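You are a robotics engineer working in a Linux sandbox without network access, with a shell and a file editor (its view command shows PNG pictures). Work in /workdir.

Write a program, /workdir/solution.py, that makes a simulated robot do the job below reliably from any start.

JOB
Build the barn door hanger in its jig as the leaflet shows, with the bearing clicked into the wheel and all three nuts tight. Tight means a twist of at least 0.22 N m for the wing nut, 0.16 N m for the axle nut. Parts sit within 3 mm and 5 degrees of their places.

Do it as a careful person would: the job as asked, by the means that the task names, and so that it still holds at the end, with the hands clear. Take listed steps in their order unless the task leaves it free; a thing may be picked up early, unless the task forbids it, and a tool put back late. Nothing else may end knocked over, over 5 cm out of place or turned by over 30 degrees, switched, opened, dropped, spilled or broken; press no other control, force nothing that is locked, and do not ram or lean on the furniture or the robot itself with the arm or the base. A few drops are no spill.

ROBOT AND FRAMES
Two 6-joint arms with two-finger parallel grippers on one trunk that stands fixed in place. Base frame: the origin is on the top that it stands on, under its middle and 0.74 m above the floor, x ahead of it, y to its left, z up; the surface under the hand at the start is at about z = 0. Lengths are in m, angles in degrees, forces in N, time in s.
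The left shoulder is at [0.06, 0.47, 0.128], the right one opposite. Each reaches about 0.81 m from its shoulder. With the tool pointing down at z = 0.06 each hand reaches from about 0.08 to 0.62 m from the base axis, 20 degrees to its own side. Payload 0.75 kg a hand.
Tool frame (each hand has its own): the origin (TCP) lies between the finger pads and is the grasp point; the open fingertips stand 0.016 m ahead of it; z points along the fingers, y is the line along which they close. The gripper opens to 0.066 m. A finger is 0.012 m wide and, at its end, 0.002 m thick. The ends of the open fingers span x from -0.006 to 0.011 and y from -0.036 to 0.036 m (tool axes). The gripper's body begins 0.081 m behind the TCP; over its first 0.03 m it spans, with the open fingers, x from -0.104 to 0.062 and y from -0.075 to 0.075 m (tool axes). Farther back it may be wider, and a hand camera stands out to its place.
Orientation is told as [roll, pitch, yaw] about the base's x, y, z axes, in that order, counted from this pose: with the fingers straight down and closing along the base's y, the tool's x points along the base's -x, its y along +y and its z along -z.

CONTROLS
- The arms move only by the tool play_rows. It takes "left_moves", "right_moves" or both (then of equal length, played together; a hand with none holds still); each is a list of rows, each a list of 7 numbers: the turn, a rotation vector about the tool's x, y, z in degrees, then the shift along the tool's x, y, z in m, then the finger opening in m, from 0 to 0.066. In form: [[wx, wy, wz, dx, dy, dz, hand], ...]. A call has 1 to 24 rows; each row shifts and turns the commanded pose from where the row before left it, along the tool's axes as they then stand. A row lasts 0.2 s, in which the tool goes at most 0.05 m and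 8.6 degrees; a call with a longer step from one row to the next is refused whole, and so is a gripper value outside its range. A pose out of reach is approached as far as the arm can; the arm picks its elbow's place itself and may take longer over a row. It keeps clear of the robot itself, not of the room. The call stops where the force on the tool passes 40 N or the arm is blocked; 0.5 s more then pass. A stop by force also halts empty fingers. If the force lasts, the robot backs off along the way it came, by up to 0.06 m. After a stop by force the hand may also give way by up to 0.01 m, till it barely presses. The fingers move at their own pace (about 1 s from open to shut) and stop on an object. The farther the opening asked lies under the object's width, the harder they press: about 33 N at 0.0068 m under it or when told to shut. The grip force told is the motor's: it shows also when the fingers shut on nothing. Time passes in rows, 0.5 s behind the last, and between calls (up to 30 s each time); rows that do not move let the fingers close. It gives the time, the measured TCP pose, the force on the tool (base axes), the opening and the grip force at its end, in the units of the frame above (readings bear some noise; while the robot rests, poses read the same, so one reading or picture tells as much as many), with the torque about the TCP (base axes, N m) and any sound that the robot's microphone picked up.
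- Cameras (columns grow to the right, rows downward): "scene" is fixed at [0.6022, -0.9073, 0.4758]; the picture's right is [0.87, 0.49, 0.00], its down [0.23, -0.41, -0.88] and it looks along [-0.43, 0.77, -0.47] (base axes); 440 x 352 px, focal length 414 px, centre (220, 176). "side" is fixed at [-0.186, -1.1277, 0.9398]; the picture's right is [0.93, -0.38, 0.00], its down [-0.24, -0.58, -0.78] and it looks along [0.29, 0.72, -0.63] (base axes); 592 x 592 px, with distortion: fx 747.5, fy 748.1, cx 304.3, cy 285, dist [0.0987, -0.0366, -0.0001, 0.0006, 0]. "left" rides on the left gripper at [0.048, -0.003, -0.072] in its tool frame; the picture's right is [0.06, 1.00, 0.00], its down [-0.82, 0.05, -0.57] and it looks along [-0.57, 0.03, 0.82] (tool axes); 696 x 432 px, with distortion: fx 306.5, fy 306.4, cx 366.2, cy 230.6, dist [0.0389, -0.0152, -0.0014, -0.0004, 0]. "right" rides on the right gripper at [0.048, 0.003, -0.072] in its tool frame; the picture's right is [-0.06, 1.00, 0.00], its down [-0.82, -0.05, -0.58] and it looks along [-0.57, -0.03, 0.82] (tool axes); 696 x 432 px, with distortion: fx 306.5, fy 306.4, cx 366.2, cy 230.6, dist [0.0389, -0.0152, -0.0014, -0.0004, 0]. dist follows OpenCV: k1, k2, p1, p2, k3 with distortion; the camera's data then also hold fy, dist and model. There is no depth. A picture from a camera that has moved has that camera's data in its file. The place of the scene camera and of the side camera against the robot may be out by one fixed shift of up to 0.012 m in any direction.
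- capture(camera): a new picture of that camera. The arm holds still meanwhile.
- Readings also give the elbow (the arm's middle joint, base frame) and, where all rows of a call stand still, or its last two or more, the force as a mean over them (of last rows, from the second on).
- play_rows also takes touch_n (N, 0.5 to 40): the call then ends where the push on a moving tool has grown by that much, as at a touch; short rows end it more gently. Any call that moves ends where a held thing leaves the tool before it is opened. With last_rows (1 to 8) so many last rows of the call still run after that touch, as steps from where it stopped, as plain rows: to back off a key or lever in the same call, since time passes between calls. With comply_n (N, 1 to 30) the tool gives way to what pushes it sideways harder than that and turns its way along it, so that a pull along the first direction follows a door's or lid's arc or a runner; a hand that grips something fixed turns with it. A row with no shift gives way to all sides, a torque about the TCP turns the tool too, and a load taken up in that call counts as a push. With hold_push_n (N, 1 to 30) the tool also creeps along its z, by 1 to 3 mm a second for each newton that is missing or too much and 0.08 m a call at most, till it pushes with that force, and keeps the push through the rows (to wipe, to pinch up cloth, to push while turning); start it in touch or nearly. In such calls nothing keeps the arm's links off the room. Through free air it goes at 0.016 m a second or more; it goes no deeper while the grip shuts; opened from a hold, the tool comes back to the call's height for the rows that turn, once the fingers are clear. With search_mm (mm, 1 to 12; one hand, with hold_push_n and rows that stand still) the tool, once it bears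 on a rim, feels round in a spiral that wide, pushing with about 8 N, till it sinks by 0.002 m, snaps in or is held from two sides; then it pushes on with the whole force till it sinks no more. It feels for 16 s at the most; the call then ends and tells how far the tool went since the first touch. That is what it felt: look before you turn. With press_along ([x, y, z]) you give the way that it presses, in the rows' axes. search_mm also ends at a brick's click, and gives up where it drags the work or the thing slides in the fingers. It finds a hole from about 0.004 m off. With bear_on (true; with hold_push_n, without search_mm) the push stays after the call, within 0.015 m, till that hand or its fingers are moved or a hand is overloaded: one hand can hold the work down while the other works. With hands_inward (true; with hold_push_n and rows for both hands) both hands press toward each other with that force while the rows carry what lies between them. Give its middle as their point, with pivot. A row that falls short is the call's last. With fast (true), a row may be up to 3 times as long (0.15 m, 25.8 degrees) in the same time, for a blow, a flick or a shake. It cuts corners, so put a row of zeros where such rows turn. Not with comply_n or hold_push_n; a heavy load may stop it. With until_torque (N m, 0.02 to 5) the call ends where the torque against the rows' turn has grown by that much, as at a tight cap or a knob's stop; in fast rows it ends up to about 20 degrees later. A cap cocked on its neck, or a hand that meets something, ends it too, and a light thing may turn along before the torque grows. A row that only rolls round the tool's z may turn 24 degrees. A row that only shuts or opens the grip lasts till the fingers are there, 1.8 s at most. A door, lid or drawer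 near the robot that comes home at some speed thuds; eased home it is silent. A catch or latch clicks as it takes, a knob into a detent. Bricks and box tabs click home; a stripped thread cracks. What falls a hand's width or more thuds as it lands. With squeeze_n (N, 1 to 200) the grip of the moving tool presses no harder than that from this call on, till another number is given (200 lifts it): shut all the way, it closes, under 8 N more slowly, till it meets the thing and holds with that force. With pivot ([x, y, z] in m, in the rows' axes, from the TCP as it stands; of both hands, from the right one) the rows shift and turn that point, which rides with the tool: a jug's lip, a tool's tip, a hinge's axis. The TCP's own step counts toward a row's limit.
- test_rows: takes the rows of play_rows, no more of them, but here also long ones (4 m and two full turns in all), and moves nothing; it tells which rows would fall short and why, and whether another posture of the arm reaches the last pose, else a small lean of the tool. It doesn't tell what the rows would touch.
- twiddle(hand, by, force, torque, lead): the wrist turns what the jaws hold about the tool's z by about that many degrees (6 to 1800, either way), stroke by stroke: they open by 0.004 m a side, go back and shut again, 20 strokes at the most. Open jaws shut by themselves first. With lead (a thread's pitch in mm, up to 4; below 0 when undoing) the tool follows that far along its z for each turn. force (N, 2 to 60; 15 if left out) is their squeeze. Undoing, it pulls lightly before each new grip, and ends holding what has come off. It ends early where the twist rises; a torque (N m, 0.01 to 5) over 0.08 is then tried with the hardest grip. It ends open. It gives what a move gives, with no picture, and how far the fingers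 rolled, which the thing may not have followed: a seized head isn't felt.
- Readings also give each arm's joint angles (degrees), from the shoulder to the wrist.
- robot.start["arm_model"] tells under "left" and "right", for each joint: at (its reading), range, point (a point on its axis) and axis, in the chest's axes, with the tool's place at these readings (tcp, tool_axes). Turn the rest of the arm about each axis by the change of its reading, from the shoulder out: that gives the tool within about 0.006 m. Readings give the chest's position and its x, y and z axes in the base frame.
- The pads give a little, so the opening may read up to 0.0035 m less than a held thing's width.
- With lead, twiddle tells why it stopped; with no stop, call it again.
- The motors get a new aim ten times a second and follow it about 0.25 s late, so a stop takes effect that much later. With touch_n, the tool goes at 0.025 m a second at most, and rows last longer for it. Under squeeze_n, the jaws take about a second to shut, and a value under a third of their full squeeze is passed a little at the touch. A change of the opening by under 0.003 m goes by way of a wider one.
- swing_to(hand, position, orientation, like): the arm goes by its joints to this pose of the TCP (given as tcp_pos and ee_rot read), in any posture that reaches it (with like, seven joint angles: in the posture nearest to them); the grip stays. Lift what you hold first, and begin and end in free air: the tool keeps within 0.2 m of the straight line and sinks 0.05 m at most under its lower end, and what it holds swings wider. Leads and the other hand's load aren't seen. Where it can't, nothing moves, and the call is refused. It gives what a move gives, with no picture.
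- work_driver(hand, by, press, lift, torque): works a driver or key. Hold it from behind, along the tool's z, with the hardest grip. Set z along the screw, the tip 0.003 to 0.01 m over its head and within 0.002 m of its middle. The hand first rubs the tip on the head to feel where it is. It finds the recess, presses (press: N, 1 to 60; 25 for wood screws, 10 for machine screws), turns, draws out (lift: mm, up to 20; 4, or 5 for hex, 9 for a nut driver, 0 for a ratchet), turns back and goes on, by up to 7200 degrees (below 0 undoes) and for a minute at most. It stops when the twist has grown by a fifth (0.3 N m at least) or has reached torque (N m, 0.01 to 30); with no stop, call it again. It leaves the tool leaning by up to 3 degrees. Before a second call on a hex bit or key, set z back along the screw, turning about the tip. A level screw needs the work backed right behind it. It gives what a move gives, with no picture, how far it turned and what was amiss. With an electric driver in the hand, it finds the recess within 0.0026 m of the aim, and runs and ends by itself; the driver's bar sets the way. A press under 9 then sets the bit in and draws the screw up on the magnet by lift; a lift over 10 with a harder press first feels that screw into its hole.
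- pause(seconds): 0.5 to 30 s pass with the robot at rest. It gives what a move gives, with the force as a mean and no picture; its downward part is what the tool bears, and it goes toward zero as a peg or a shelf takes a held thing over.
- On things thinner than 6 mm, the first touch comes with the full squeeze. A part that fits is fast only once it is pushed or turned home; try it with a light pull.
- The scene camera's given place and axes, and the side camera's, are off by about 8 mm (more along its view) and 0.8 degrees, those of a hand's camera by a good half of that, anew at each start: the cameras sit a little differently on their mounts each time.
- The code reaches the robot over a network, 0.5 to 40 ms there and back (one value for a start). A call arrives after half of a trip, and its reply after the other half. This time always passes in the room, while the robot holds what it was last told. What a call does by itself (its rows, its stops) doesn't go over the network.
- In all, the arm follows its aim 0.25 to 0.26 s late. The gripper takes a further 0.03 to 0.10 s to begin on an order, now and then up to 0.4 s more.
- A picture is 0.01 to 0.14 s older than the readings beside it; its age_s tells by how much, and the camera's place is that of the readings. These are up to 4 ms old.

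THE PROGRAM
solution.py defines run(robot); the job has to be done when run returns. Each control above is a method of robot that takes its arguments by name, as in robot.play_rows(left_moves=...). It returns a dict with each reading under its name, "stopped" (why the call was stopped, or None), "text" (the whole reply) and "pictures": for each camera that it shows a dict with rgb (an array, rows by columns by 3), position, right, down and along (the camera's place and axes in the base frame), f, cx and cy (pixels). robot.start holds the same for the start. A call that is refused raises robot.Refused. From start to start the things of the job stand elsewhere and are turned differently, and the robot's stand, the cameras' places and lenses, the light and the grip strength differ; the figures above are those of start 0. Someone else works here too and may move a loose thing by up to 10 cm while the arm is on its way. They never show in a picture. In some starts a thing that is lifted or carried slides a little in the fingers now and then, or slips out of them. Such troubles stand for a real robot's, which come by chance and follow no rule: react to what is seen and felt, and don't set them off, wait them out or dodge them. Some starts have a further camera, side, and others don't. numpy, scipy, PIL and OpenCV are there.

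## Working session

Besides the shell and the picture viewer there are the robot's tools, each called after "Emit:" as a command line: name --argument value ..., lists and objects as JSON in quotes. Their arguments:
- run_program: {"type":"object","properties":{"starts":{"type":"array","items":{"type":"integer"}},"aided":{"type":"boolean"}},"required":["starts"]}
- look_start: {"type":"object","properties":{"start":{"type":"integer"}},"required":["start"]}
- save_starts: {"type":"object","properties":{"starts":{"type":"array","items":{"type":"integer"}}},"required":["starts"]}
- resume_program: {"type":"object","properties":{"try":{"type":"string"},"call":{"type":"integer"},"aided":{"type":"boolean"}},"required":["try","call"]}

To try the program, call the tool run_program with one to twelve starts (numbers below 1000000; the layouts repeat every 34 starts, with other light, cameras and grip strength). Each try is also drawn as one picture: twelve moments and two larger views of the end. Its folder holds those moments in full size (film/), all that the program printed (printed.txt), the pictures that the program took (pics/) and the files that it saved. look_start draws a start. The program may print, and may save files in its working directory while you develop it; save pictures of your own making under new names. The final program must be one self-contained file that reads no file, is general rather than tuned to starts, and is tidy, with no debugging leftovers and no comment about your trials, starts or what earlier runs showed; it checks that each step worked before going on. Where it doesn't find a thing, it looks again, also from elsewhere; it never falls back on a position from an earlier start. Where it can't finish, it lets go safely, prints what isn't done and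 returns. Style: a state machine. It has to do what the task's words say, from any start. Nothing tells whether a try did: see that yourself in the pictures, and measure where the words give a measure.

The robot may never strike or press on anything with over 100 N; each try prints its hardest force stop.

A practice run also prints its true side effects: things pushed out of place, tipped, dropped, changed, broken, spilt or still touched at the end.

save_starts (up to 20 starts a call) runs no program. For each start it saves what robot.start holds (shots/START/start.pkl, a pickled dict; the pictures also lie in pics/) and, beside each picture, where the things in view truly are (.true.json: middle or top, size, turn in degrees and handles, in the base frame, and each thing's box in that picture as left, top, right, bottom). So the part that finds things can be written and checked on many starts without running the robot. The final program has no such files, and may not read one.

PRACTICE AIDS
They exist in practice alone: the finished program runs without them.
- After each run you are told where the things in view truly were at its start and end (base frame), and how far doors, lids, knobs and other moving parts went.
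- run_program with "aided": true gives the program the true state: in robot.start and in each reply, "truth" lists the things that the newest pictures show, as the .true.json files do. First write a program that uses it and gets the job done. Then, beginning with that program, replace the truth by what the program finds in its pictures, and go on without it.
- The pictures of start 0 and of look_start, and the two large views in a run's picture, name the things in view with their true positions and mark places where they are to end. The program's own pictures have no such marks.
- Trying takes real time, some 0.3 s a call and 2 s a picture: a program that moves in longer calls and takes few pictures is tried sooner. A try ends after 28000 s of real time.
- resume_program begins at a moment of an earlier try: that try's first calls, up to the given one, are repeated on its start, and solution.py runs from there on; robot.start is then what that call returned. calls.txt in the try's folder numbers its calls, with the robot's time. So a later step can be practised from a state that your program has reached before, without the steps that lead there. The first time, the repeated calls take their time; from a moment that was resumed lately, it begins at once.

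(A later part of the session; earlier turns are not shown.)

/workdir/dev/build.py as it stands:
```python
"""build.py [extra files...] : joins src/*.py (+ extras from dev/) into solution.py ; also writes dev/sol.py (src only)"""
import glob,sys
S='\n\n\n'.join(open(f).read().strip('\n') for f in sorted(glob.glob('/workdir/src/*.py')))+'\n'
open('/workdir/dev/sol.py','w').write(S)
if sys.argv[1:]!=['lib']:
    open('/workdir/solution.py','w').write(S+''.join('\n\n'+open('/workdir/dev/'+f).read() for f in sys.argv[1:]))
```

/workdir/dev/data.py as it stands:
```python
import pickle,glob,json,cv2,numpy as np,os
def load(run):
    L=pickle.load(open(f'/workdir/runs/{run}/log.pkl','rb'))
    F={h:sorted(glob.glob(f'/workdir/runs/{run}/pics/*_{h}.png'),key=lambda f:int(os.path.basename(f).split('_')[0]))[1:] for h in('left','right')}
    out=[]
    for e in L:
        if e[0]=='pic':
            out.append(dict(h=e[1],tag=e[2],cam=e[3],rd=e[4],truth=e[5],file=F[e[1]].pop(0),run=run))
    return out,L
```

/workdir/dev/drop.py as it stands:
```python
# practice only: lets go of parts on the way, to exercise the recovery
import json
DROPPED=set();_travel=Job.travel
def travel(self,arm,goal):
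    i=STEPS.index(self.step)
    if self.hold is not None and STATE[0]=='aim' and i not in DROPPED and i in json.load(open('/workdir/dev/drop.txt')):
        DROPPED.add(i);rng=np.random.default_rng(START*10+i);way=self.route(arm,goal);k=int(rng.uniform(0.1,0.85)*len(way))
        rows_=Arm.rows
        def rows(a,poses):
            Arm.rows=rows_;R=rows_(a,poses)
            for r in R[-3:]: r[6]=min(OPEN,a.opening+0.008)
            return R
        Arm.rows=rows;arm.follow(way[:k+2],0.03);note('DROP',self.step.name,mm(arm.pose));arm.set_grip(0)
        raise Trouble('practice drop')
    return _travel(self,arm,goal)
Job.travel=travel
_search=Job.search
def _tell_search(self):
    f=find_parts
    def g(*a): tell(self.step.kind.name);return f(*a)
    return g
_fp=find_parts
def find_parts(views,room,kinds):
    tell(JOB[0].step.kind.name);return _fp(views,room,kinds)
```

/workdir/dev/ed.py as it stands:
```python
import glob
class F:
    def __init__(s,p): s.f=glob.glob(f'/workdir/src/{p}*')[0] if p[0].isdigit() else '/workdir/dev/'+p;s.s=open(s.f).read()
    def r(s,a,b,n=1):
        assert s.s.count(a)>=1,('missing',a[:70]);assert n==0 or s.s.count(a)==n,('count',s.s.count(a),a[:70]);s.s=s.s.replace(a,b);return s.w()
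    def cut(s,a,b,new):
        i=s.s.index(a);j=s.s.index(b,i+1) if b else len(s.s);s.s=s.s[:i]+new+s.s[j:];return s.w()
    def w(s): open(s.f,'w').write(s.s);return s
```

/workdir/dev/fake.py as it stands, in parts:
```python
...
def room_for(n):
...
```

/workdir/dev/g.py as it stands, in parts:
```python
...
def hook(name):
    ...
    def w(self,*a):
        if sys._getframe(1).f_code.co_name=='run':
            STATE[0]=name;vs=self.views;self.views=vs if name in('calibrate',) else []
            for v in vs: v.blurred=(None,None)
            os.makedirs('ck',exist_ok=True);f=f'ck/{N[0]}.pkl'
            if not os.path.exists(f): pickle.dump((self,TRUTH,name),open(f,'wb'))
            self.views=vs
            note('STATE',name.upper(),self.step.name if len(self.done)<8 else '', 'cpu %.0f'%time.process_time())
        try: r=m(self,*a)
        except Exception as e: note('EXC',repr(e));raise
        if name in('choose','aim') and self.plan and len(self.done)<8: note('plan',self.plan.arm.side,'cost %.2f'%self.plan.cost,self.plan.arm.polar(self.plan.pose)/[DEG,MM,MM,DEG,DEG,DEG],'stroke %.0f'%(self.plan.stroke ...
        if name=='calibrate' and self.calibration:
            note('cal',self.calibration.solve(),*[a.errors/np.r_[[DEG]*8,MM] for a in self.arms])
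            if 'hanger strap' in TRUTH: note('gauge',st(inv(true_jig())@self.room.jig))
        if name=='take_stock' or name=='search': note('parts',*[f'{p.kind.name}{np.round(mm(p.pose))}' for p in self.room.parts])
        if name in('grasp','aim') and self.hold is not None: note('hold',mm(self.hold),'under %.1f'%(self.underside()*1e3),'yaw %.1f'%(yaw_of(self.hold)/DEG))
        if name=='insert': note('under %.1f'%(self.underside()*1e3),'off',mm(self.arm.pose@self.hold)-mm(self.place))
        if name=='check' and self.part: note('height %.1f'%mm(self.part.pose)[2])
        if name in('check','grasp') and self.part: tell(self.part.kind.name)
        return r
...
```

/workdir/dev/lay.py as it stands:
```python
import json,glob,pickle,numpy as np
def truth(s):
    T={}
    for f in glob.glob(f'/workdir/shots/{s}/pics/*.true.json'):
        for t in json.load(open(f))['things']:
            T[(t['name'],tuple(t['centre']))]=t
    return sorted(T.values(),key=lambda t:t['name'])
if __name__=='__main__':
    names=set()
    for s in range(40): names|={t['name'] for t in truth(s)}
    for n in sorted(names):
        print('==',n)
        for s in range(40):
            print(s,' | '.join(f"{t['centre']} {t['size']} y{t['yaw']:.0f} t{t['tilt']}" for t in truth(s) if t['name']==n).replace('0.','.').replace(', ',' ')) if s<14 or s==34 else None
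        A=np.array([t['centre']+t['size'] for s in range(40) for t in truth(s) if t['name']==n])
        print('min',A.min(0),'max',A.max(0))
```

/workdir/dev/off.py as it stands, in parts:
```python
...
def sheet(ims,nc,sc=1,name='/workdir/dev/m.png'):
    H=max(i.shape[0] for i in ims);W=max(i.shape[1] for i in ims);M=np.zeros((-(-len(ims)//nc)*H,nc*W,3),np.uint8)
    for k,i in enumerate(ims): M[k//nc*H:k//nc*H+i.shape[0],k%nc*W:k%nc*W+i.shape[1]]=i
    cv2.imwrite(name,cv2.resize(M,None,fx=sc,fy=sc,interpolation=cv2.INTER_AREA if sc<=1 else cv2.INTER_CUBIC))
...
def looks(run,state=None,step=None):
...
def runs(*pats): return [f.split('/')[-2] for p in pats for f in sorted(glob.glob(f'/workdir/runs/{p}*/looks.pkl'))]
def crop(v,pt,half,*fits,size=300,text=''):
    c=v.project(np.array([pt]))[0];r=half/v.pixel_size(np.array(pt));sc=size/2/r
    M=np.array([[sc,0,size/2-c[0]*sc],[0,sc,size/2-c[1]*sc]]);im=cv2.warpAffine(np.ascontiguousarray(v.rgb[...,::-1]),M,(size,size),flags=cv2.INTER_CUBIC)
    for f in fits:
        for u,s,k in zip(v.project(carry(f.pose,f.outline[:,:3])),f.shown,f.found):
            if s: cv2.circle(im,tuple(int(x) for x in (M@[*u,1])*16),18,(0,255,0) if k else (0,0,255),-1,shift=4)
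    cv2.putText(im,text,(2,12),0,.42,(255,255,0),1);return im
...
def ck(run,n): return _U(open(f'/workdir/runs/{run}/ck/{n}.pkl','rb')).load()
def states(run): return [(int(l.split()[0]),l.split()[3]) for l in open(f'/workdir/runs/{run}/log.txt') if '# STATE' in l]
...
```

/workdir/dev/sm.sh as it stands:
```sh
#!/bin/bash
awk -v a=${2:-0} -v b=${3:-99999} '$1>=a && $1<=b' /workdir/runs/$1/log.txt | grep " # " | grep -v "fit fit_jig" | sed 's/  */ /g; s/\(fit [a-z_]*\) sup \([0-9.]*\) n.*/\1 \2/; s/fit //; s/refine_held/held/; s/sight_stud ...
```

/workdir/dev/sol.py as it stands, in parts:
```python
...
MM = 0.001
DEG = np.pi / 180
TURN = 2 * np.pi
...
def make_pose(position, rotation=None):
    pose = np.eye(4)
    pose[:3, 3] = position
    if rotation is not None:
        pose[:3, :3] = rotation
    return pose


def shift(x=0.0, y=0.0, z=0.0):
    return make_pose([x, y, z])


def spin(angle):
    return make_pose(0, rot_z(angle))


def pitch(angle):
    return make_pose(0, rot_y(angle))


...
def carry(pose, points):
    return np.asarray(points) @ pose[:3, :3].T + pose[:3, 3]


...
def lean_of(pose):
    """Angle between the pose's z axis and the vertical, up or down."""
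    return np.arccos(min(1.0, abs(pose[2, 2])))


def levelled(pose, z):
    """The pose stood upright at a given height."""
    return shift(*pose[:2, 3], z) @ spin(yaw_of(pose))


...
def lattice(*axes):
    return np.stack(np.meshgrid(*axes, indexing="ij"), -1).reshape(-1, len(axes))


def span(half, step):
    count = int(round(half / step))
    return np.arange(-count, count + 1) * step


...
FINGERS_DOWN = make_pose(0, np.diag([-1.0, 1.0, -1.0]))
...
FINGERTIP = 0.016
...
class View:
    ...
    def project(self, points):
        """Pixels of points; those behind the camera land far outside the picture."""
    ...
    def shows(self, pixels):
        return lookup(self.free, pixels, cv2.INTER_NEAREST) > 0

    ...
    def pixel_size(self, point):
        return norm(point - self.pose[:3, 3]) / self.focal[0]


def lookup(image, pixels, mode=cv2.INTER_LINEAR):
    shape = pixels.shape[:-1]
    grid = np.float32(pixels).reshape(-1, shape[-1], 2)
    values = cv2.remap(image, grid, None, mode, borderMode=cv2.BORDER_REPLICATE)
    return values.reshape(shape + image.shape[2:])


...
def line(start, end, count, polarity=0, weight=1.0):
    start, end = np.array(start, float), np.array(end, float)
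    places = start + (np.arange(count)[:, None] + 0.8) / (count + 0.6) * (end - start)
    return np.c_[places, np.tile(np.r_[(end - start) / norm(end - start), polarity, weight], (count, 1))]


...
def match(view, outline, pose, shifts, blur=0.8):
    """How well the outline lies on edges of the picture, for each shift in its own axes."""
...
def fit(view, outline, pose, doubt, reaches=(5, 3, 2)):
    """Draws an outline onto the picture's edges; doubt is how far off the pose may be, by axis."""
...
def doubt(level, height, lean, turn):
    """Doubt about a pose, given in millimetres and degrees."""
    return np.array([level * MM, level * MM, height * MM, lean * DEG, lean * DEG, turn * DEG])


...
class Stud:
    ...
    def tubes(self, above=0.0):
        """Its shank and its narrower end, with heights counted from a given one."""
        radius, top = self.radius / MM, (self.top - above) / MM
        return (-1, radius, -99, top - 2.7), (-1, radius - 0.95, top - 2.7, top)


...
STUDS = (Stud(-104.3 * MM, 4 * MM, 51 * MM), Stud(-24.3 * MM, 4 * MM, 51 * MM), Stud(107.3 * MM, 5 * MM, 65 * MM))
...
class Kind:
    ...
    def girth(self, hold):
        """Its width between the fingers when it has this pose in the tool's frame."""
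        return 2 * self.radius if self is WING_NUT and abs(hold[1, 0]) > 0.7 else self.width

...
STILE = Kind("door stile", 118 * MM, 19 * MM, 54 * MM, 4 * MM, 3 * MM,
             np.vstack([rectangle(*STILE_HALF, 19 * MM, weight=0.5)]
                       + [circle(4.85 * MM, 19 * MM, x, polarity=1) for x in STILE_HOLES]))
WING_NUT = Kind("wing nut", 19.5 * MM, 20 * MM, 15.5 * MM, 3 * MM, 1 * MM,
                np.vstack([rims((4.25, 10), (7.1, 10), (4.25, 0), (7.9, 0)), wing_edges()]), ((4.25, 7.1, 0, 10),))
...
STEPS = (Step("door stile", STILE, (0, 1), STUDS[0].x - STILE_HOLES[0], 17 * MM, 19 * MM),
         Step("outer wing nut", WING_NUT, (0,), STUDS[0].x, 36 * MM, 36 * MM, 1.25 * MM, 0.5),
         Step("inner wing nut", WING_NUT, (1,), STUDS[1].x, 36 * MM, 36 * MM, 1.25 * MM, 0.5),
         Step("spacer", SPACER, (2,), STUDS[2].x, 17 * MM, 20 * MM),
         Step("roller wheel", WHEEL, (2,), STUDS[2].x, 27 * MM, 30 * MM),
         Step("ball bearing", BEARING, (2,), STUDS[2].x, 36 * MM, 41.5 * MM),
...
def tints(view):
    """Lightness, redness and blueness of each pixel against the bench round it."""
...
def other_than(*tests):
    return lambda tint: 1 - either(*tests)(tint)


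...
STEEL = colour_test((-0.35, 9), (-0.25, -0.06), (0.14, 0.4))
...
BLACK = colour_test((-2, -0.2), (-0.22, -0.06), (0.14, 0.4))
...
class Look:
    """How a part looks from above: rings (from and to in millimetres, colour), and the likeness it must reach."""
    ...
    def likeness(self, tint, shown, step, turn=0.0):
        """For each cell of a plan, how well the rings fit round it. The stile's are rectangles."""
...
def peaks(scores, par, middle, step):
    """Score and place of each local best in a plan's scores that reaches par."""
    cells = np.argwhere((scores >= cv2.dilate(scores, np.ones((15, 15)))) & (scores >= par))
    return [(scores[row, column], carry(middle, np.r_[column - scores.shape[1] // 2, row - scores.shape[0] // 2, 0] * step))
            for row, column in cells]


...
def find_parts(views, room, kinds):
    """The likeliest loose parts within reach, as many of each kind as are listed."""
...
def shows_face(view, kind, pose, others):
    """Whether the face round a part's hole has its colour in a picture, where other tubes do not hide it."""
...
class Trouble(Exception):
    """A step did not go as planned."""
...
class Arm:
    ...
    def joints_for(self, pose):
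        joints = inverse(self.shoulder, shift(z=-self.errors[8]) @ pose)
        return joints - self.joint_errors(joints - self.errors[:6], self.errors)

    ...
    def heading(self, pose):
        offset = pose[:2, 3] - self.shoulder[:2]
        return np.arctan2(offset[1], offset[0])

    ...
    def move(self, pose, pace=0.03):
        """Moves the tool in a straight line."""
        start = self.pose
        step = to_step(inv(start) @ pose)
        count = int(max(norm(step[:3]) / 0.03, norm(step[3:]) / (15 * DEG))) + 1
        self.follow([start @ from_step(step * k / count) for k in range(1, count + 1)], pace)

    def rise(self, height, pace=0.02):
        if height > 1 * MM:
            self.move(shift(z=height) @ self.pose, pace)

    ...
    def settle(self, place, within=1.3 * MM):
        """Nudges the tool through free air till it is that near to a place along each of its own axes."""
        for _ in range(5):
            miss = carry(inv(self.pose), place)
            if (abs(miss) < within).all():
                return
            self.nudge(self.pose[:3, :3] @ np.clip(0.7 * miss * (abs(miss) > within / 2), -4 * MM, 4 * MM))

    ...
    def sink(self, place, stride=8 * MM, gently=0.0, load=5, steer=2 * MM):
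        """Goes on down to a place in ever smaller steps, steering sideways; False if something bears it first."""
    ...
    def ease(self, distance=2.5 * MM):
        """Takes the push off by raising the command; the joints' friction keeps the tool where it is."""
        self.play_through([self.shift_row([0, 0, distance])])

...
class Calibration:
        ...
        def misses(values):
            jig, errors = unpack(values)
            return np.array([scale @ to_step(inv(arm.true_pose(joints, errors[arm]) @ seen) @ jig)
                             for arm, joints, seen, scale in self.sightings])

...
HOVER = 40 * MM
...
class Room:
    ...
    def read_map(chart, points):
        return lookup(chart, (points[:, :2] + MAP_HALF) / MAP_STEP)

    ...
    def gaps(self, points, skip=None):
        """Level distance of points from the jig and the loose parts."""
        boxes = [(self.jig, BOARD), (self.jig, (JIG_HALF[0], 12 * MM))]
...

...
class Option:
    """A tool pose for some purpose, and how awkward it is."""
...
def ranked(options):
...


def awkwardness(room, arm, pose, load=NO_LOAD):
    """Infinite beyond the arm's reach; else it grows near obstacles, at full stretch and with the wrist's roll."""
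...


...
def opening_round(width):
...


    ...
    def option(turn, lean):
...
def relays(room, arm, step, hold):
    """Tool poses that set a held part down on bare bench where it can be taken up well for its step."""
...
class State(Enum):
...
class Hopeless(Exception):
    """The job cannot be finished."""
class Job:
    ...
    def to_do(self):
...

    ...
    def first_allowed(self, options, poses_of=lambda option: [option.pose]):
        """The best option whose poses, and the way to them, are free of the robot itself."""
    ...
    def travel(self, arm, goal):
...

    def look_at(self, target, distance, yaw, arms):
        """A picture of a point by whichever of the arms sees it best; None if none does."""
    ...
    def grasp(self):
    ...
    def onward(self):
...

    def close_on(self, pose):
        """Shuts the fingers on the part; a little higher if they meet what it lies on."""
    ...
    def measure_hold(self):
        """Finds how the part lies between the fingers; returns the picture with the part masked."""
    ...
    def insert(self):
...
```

View /workdir/dev/m.png

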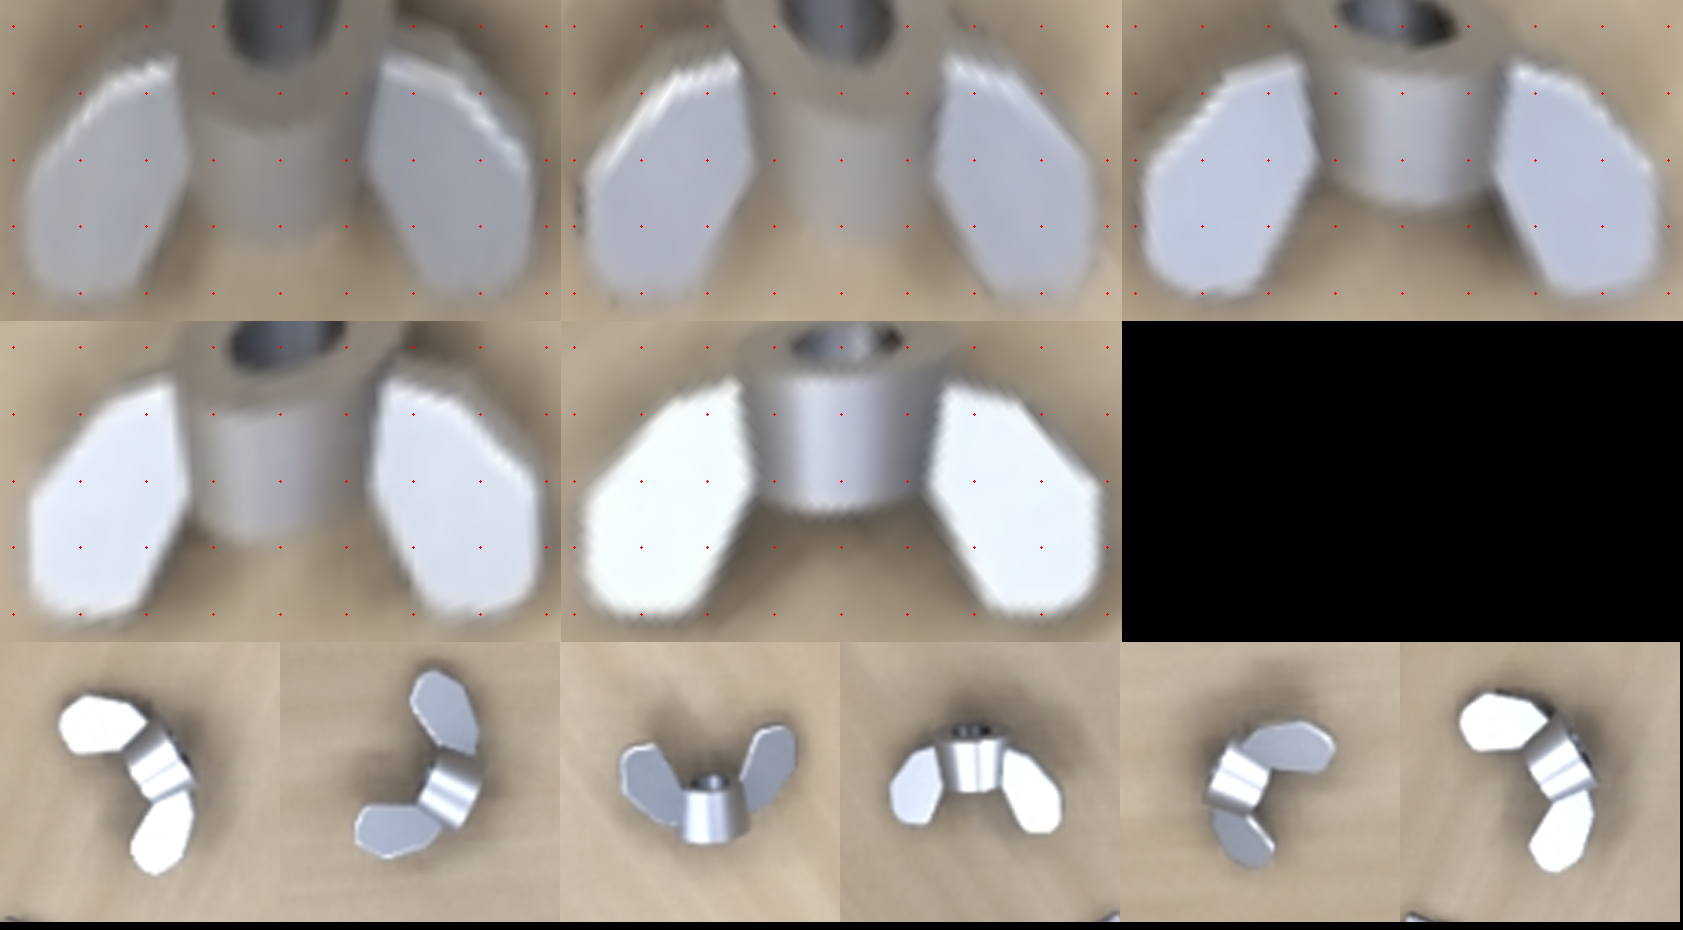

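```bash
cd /workdir/dev && python3 - <<'E'
from ed import F
f=F('30')
f.r('''STILE_HALF = (115 * MM, 26.9 * MM)
''','''STILE_HALF = (115 * MM, 26.9 * MM)
WING = np.insert([(7.8, 2.2), (13, 3.9), (19.2, 10.5), (19.2, 16.5), (17, 19.7), (11.3, 19.7), (6.7, 10)], 1, 1.5, 1) * MM
WING_TIPS = 13.5 * MM       # their height over the wing nut's underside
''')
f.r('''def refine_held(''','''def fit_toppled(view, point):
    """The best fit of a wing nut near a point that lies on both wing tips, or on its hub and one tip."""
    outline = np.vstack([line(a, b, 4) for wing in (WING, WING * [-1, 1, 1]) for a, b in zip(wing, np.roll(wing, 1, 0))])
    shifts, best = lattice(span(7 * MM, 1 * MM), span(7 * MM, 1 * MM), [0]), (-1, None)
    for (tilt, roll, z), yaw in product(((123, 0, 5), (88, 19, 7.7), (88, -19, 7.7)), np.arange(0, TURN, 8 * DEG)):
        pose = shift(*point[:2], z * MM) @ spin(yaw) @ pitch(tilt * DEG) @ spin((90 + roll) * DEG) @ shift(z=-WING_TIPS)
        scores = match(view, outline, pose, shifts @ pose[:3, :3], max(0.8, 0.7 * MM / view.pixel_size(point)))
        best = max(best, (scores.max(), make_pose(shifts[scores.argmax()]) @ pose), key=lambda pair: pair[0])
    return fit(view, outline, best[1], doubt(1.5, 1.5, 3, 3), (3, 2))


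def refine_held(''')
f=F('40')
f.r('''LOOKS = (Look(WING_NUT''','''TOPPLED_LOOK = Look(WING_NUT, 0.14, ((5, 17, STEEL), (22, 27, other_than(STEEL, BLACK))))
LOOKS = (Look(WING_NUT''')
f.r('''def find_close(''','''def find_toppled(views, room):
    """A level pose under the wing tips of a wing nut that lies on its side, with x toward its top; or None."""
    sightings = [(0.45, None)]
    for view in views:
        middle, step = levelled(view.pose, 7 * MM), 1.5 * MM
        plan = view.plan(middle, 0.4, 0.4, step, tints(view))
        for _, point in peaks(TOPPLED_LOOK.likeness(*plan, step), TOPPLED_LOOK.par, middle, step):
            if room.gaps(point) > 0 and room.read_map(room.open, point[None]) > 0:
                found = fit_toppled(view, point)
                faces = [(wing + wing.mean(0)) / 2 for wing in (WING, WING * [-1, 1, 1])]
                steel = min(STEEL(lookup(tints(view), view.project(carry(found.pose, face)))).mean() for face in faces)
                tips, top = carry(found.pose, [0, 0, WING_TIPS]), found.pose[:2, 2]
                sightings.append((steel * found.found.mean(), shift(*tips[:2]) @ spin(np.arctan2(top[1], top[0]))))
    return max(sightings, key=lambda sighting: sighting[0])[1]


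def find_close(''')
E
cat > t23.py <<'E'
from off import *
import sol,builtins
S=[]
def mx(*a,**k):
    if len(a)==1 and isinstance(a[0],list) and a[0] and isinstance(a[0][0],tuple) and a[0][0][1] is None: S[:]=a[0][1:]
    return builtins.max(*a,**k)
sol.max=mx
for run in runs('032','033','034'):
    job,T,_=ck(*(('032'+run[3:]),[n for n,s in states('032'+run[3:]) if s=='APPROACH'][0]));job.room.parts=[]
    L=list(looks(run));t=max([t for l,v in L for t in l['truth'].get('wing nut',[])],key=lambda t:t['tilt']);s=T['hanger strap'][0]
    p=carry(job.room.jig@inv(shift(*s['centre'][:2])@spin(s['yaw']*DEG)),t['centre']);pos=[];neg=[];t0=time.time();n=0
    for l,v in L:
        if run<'033' and (l['state'] not in('search','survey') or l['n']<140) or n>24: continue
        n+=1;find_toppled([v],job.room)
        if t['tilt']>50 and v.shows(v.project(p[None]))[0]: pos.append(max([0]+[a for a,P in S if norm(P[:2,3]-p[:2])<.02]))
        neg+=[(round(a,2),l['n']) for a,P in S if t['tilt']<50 or norm(P[:2,3]-p[:2])>.02]
    print(run,t['tilt'],np.array(pos),len(neg),sorted(neg)[-2:],'%.1fs/view'%((time.time()-t0)/n))
E
python3 t23.py
```

```text
032_start204 90 [0.91 0.24 0.54 0.08 0.   0.61 0.86 0.56 0.73] 61 [(np.float64(0.46), 289), (np.float64(0.5), 166)] 0.6s/view
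032_start207 123 [0.   0.   0.   0.   0.   0.   0.   0.84 0.03 0.91 0.01] 90 [(np.float64(0.4), 313), (np.float64(0.45), 192)] 0.8s/view
032_start210 123 [0.89 0.84 0.62 0.88 0.   0.89] 65 [(np.float64(0.36), 356), (np.float64(0.39), 317)] 0.6s/view
032_start216 123 [0.   0.82 0.71 0.91 0.1  0.82 0.34 0.8  0.91] 76 [(np.float64(0.46), 370), (np.float64(0.47), 331)] 0.8s/view
032_start218 1 [] 22 [(np.float64(0.29), 196), (np.float64(0.38), 511)] 0.8s/view
032_start230 85 [0.   0.   0.77 0.71 0.82 0.91 0.86 0.71] 106 [(np.float64(0.42), 320), (np.float64(0.43), 187)] 1.1s/view
033_start216 123 [0.88 0.88 0.89 0.91 0.86 0.95 0.95] 10 [(np.float64(0.25), 320), (np.float64(0.25), 341)] 0.7s/view
034_start204 90 [0.61 0.51 0.82 0.77 0.54 0.71 0.47] 11 [(np.float64(0.31), 172), (np.float64(0.41), 176)] 0.7s/view
```

```bash
cd /workdir/dev && cat > t24.py <<'E'
from off import *
import sol
S=[];ft=sol.fit_toppled
def f2(v,p): f=ft(v,p);S.append((p,f));return f
sol.fit_toppled=f2;ims=[]
for run,ns in (('034_start204',range(156,200)),('032_start204',(166,289)),('032_start207',(192,313,386)),('032_start216',(370,331,322)),('032_start230',(320,187))):
    job,T,_=ck(*(('032'+run[3:]),[n for n,s in states('032'+run[3:]) if s=='APPROACH'][0]));job.room.parts=[]
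    for l,v in looks(run):
        if l['n'] in ns:
            S.clear();find_toppled([v],job.room)
            for p,f in S:
                st=min(STEEL(lookup(tints(v), v.project(carry(f.pose,(w+w.mean(0))/2)))).mean() for w in (WING, WING * [-1, 1, 1]))
                if st*f.found.mean()>.35: ims.append(crop(v,p,.03,f,size=220,text='%s %d %.2f %.2f'%(run[-3:],l['n'],f.found.mean(),st)))
sheet(ims,7)
E
python3 t24.py
```

```text
(no output)
```

View /workdir/dev/m.png

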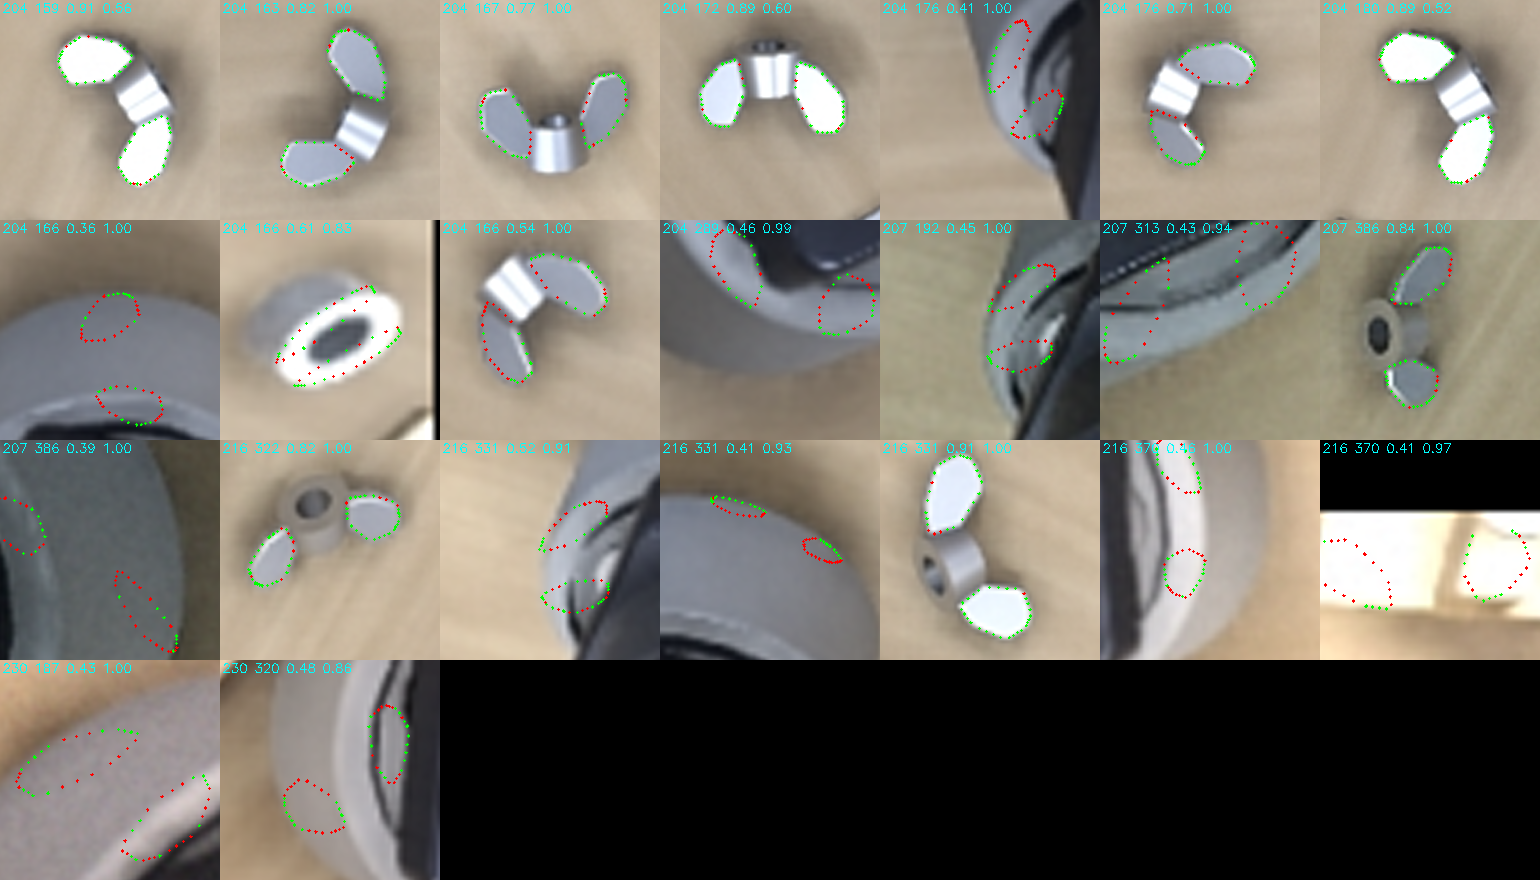

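```bash
cd /workdir/dev && python3 - <<'E'
from ed import F
f=F('40')
f.r("sightings = [(0.45, None)]","sightings = [(0.6, None)]")
f.r("room.read_map(room.open, point[None]) > 0:","room.read_map(room.bare, point[None]) > -0.015:")
f.r('''                sightings.append((steel * found.found.mean(), shift(*tips[:2]) @ spin(np.arctan2(top[1], top[0]))))
''','''                if steel > 0.4:
                    sightings.append((found.found.mean(), shift(*tips[:2]) @ spin(np.arctan2(top[1], top[0]))))
''')
f.r('''    stud = STUDS[step.studs[0]].tubes((inv(jig) @ found.pose)[2, 3])
    return found.pose if found.support > 0.2 and shows_face(view, step.kind, found.pose, stud) else None
''','''    height = (inv(jig) @ found.pose)[2, 3]
    sure = (found.support > (0.4 if step.kind is STILE else 0.2) and height > step.seat - 5 * MM
            and shows_face(view, step.kind, found.pose, STUDS[step.studs[0]].tubes(height)))
    return found.pose if sure else None
''')
f=F('60')
f.r('''    outlook: np.ndarray = None  # a pose beside it from which to look
''','''    outlook: np.ndarray = None  # a pose beside it from which to look
    hold: np.ndarray = None     # the pose in the tool's frame that a toppled nut is taken to have
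''')
f.r('''def grasps(room, arm, part):''','''def crowding(room, pose, width, part=None):
    """The cost of how near fingers that are open round a width come to other things."""
    reach = opening_round(width) / 2
    fingers = lattice([-5 * MM, 11 * MM], [-reach - 7 * MM, -reach, reach, reach + 7 * MM], [FINGERTIP])
    return np.interp(room.gaps(carry(pose, fingers), part).min() / MM, [-20, -3, 0, 8], [14, 6, 2, 0])


def grasps(room, arm, part):''')
f.cut("        reach = opening_round(kind.girth(inv(pose) @ part.pose)) / 2","        askew =","        cost += crowding(room, pose, kind.girth(inv(pose) @ part.pose), part)\n")
f.r("cost + crowding + askew","cost + askew")
f.r('''def outlook(room''','''def tip_grasps(room, nut):
    """Tool poses round a toppled wing nut. They lean toward its top, and the opposite lean will stand it up."""
    options = []
    for arm, (turn, most, back), share in product(room.arms, ((0, 35, -53), (180, -50, 38)), np.linspace(0, 1, 6)):
        lean = share * most * DEG
        pose = nut @ spin(turn * DEG) @ FINGERS_DOWN @ pitch(lean) @ shift((7 * lean - 3.6) * MM, 0, -FINGERTIP)
        upright = shift(z=WING_TIPS) @ spin(90 * DEG) @ FINGERS_DOWN @ pitch(back * DEG) @ shift(-3.6 * MM, 0, -12 * MM)
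        cost = awkwardness(room, arm, shift(z=20 * MM) @ pose) + crowding(room, pose, 2 * WING_NUT.radius)
        options.append(Option(cost + 8 * abs(most * DEG - lean), arm, pose, hold=inv(upright)))
    return ranked(option for option in options if option.cost < 20)


def outlook(room''')
f=F('70')
f.r('''    GRASP = auto()
''','''    GRASP = auto()
    PICK_TOPPLED = auto()   # take up a wing nut that lies on its side
''')
f.r('''    VISITS = {State.SURVEY: 4, State.APPROACH: 16, State.AIM: 10, State.CLICK: 4, State.REGRIP: 4, State.RECOVER: 12}
''','''    VISITS = {State.SURVEY: 4, State.APPROACH: 16, State.PICK_TOPPLED: 8, State.AIM: 10, State.CLICK: 4,
              State.REGRIP: 4, State.RECOVER: 12}
''')
f.r('''        self.lost_at = None
''','''        self.lost_at = None     # where to look for a missing part
        self.toppled = None     # where a wing nut lies on its side
''')
f.r('''        self.room.parts = find_parts(self.views, self.room, [step.kind for step in self.to_do])
''','''        wanted = [step.kind for step in self.to_do]
        self.room.parts = find_parts(self.views, self.room, wanted)
        if WING_NUT in wanted and self.visits[State.CHOOSE]:
            self.toppled = find_toppled(self.views, self.room)
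''')
f.r('''        in_the_way = [part''','''        if self.toppled is not None and self.to_do[0].kind is WING_NUT:
            self.step = self.to_do[0]
            return State.PICK_TOPPLED
        in_the_way = [part''')
f.r('''            if new:
                self.room.parts += new
                break
''','''            self.room.parts += new
            if view and self.step.kind is WING_NUT:
                self.toppled = find_toppled([view], self.room)
            if new or self.toppled is not None:
                break
''')
f.cut('    def grasp(self):','    def onward(self):','''    def grasp(self):
        arm, part, kind = self.arm, self.part, self.part.kind
        self.room.misses.append(self.plan)
        self.take(part.pose, kind.height - kind.tip + 10 * MM)
        self.room.misses.pop()
        self.room.parts.remove(part)
        arm.move(arm.pose @ shift(z=-HOVER), 0.02)
        self.measure_hold()
        return self.onward()

    def pick_toppled(self):
        self.lost_at = self.toppled[:3, 3]
        view = self.look_at(self.lost_at, 0.15, lambda arm: arm.heading(self.toppled), self.arms)
        self.toppled = find_toppled([view], self.room) if view else None
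        if self.toppled is None:
            return State.SEARCH
        self.plan = self.first_allowed(tip_grasps(self.room, self.toppled),
                                       lambda option: [shift(z=HOVER) @ option.pose, option.pose])
        if self.plan is None:
            raise Hopeless("it has toppled where no hand gets at it")
        self.travel(self.arm, shift(z=HOVER) @ self.plan.pose)
        self.take(self.plan.pose @ self.plan.hold, 25 * MM)
        self.toppled = None
        self.arm.rise(HOVER)
        return State.RELAY

    def take(self, pose, height):
        """Comes down from a height to the planned grasp, and takes hold of the part that has this pose."""
        arm, kind = self.arm, self.step.kind
        above = shift(z=height) @ self.plan.pose
        arm.grip = opening_round(kind.girth(inv(self.plan.pose) @ pose))
        arm.move(above)
        arm.settle(above[:3, 3])
        if not arm.sink(self.plan.pose[:3, 3]):
            arm.ease()
        if norm(arm.pose[:3, 3] - self.plan.pose[:3, 3]) > 5 * MM:
            raise Trouble(f"the fingers did not get down round the {kind.name}")
        self.close_on(pose)

''')
E
cat > t25.py <<'E'
from fake import *
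R=room_for(12);R.parts=[]
for p in ((.282,.062),(.064,.136),(.2,.25),(.4,.2),(.3,-.06)):
    out=[]
    for y in range(0,360,45):
        o=tip_grasps(R,shift(*p)@spin(y*DEG));out.append('%s%.1f/%.0f+%.0f'%(o[0].arm.side[0],o[0].cost,lean_of(o[0].pose)/DEG,lean_of(o[0].hold)/DEG) if o else 'none')
    o=o[0];o.arm.joints=o.arm.joints_for(o.pose);r=relays(R,o.arm,STEPS[1],o.hold);print(p,*out,'relay %.1f'%r[0].cost,(r[0].pose@o.hold)[:3,3],np.arccos((o.pose@o.hold)[2,2])/DEG,(o.pose@o.hold)[:2,2])
E
python3 t25.py
```

```text
(0.282, 0.062) l0.1/35+53 l0.1/35+53 l1.1/35+53 l0.4/35+53 l2.3/21+53 l2.2/21+53 l1.3/35+53 r0.4/35+53 relay 0.7 [0.36 0.12 0.  ] 88.0 [ 0.71 -0.71]
(0.064, 0.136) l0.3/35+53 l0.1/35+53 l4.2/20+38 l0.1/35+53 l0.1/35+53 r4.3/20+38 r2.8/30+38 l2.2/21+53 relay 0.7 [0.06 0.15 0.  ] 74.0 [ 0.68 -0.68]
(0.2, 0.25) l0.0/35+53 l0.1/35+53 l0.1/35+53 l1.2/28+53 l0.1/35+53 l0.1/35+53 r0.2/50+38 l0.0/35+53 relay 0.6 [0.18 0.27 0.  ] 88.0 [ 0.71 -0.71]
(0.4, 0.2) l0.0/35+53 l0.1/35+53 l0.1/35+53 l1.2/28+53 l0.1/35+53 l0.1/35+53 l0.1/35+53 l0.0/35+53 relay 0.5 [0.39 0.21 0.  ] 88.0 [ 0.71 -0.71]
(0.3, -0.06) r0.1/35+53 l0.1/35+53 l0.4/35+53 r2.2/21+53 r2.3/21+53 r2.4/21+53 r0.3/35+53 r0.1/35+53 relay 0.8 [0.39 0.03 0.  ] 88.0 [ 0.71 -0.71]
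```

```bash
cd /workdir && echo "Job.toppled=None" >> dev/drop.py && sed -i "s/if name in('choose','aim') and self.plan/if name in('choose','aim','pick_toppled') and self.plan/" dev/g.py && python3 dev/build.py h.py g.py drop.py; echo "032_start216 318" > dev/resume.txt; echo "[3,4,5,6,7]" > dev/drop.txt
```

```text
(no output)
```

Emit:
resume_program --try "032_start216" --call 318 --aided true

```text
start 216: the program ran to its end; ended at 954 s after 516 calls; force stops 0; side effects: none; picture: runs/035_start216/film.png
truly, at the start (base frame, m): door stile middle [0.371, 0.028, 0.01], turned 159.0 degrees; spacer middle [0.072, -0.237, 0.005], turned -42.0 degrees; roller wheel middle [0.299, -0.196, 0.008], turned 146.0 degrees; washer middle [0.195, -0.425, 0.015], turned -90.0 degrees; wing nut middle [0.305, 0.173, 0.01], turned -107.0 degrees; wing nut middle [0.276, 0.277, 0.01], turned -92.0 degrees; ball bearing middle [0.333, -0.357, 0.005], turned 88.0 degrees; axle nut middle [0.451, -0.152, 0.007], turned 17.0 degrees; hanger strap middle [0.195, -0.099, 0.039], turned -90.0 degrees; leaflet middle [0.54, -0.463, 0.133], turned -98.0 degrees
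truly, at the end (base frame, m): door stile middle [0.196, -0.014, 0.026], turned -91.0 degrees; spacer middle [0.195, -0.205, 0.022], turned 1.0 degrees; roller wheel middle [0.195, -0.206, 0.035], turned 164.0 degrees; washer middle [0.195, -0.206, 0.047], turned 77.0 degrees; wing nut middle [0.195, 0.005, 0.046], turned 4.0 degrees; wing nut middle [0.195, -0.075, 0.046], turned 149.0 degrees; ball bearing middle [0.195, -0.206, 0.041], turned 121.0 degrees; axle nut middle [0.195, -0.206, 0.056], turned -25.0 degrees; leaflet middle [0.54, -0.463, 0.133], turned -98.0 degrees
inner wing nut: done
aim: practice drop
spacer: done
aim: practice drop
roller wheel: done
aim: practice drop
ball bearing: done
aim: practice drop
washer: done
aim: practice drop
axle nut: done
the hanger is built
```

```bash
cd /workdir && dev/sm.sh 035_start216 318 400 xxx | cut -c1-250; python3 dev/rep.py 035
```

```text
318 SEARCH TRUE wing nut [0.195, 0.005, 0.046] [0.036, 0.056] yaw 4 tilt 0; TRUE wing nut [0.282, 0.062, 0.007] [-0.005, 0.019] yaw -133 tilt 123; fit_toppled 0.84; fit_toppled 0.32; fit_toppled 0.35; fit_toppled 0.27; parts spacer[ 66. -234. 0.] rol
322 CHOOSE plan left cost 0.29 [ -76.65 558.38 68.69 -109.99 0.47 0.21] stroke 220;
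322 PICK_TOPPLED fit_toppled 0.86; plan right cost 0.12 [ 67. 572.17 13.49 109.69 32.95 -11.8 ];
342 RELAY 
352 CHOOSE plan right cost 0.16 [ 56.27 493.28 19. -2.88 0. 0. ];
353 APPROACH refine 0.62;
358 GRASP held 0.80; hold [ 0.18 0.02 17.58] under 38.2 yaw 179.4; TRUE wing nut [0.195, 0.005, 0.046] [0.036, 0.056] yaw 4 tilt 0; TRUE wing nut [0.348, -0.069, 0.048] [0.037, 0.058] yaw 65 tilt 1;
368 AIM held 0.67; ss 0.77; ss 0.69; plan right cost 0.15 [ 71.95 416.92 69.06 -110.04 0.23 -0.48] stroke 220; hold [-0.03 0.02 18.06] under 62.2 yaw 179.6;
375 INSERT under 42.7 off [-0.57 -0.58 -8.27];
386 SCREW 

216 cal  Fz 18.0 CLICK:ball | SEARC:inner@318 RELAY:inner@342 RECOV:space@465 SEARC:space@471 APPRO:space@476 AIM:space@489 RECOV:rolle@532 SEARC:rolle@535 APPRO:rolle@540 AIM:rolle@554 RECOV:ball@596 SEARC:ball@602 APPRO:ball@607 AIM:ball@620
```

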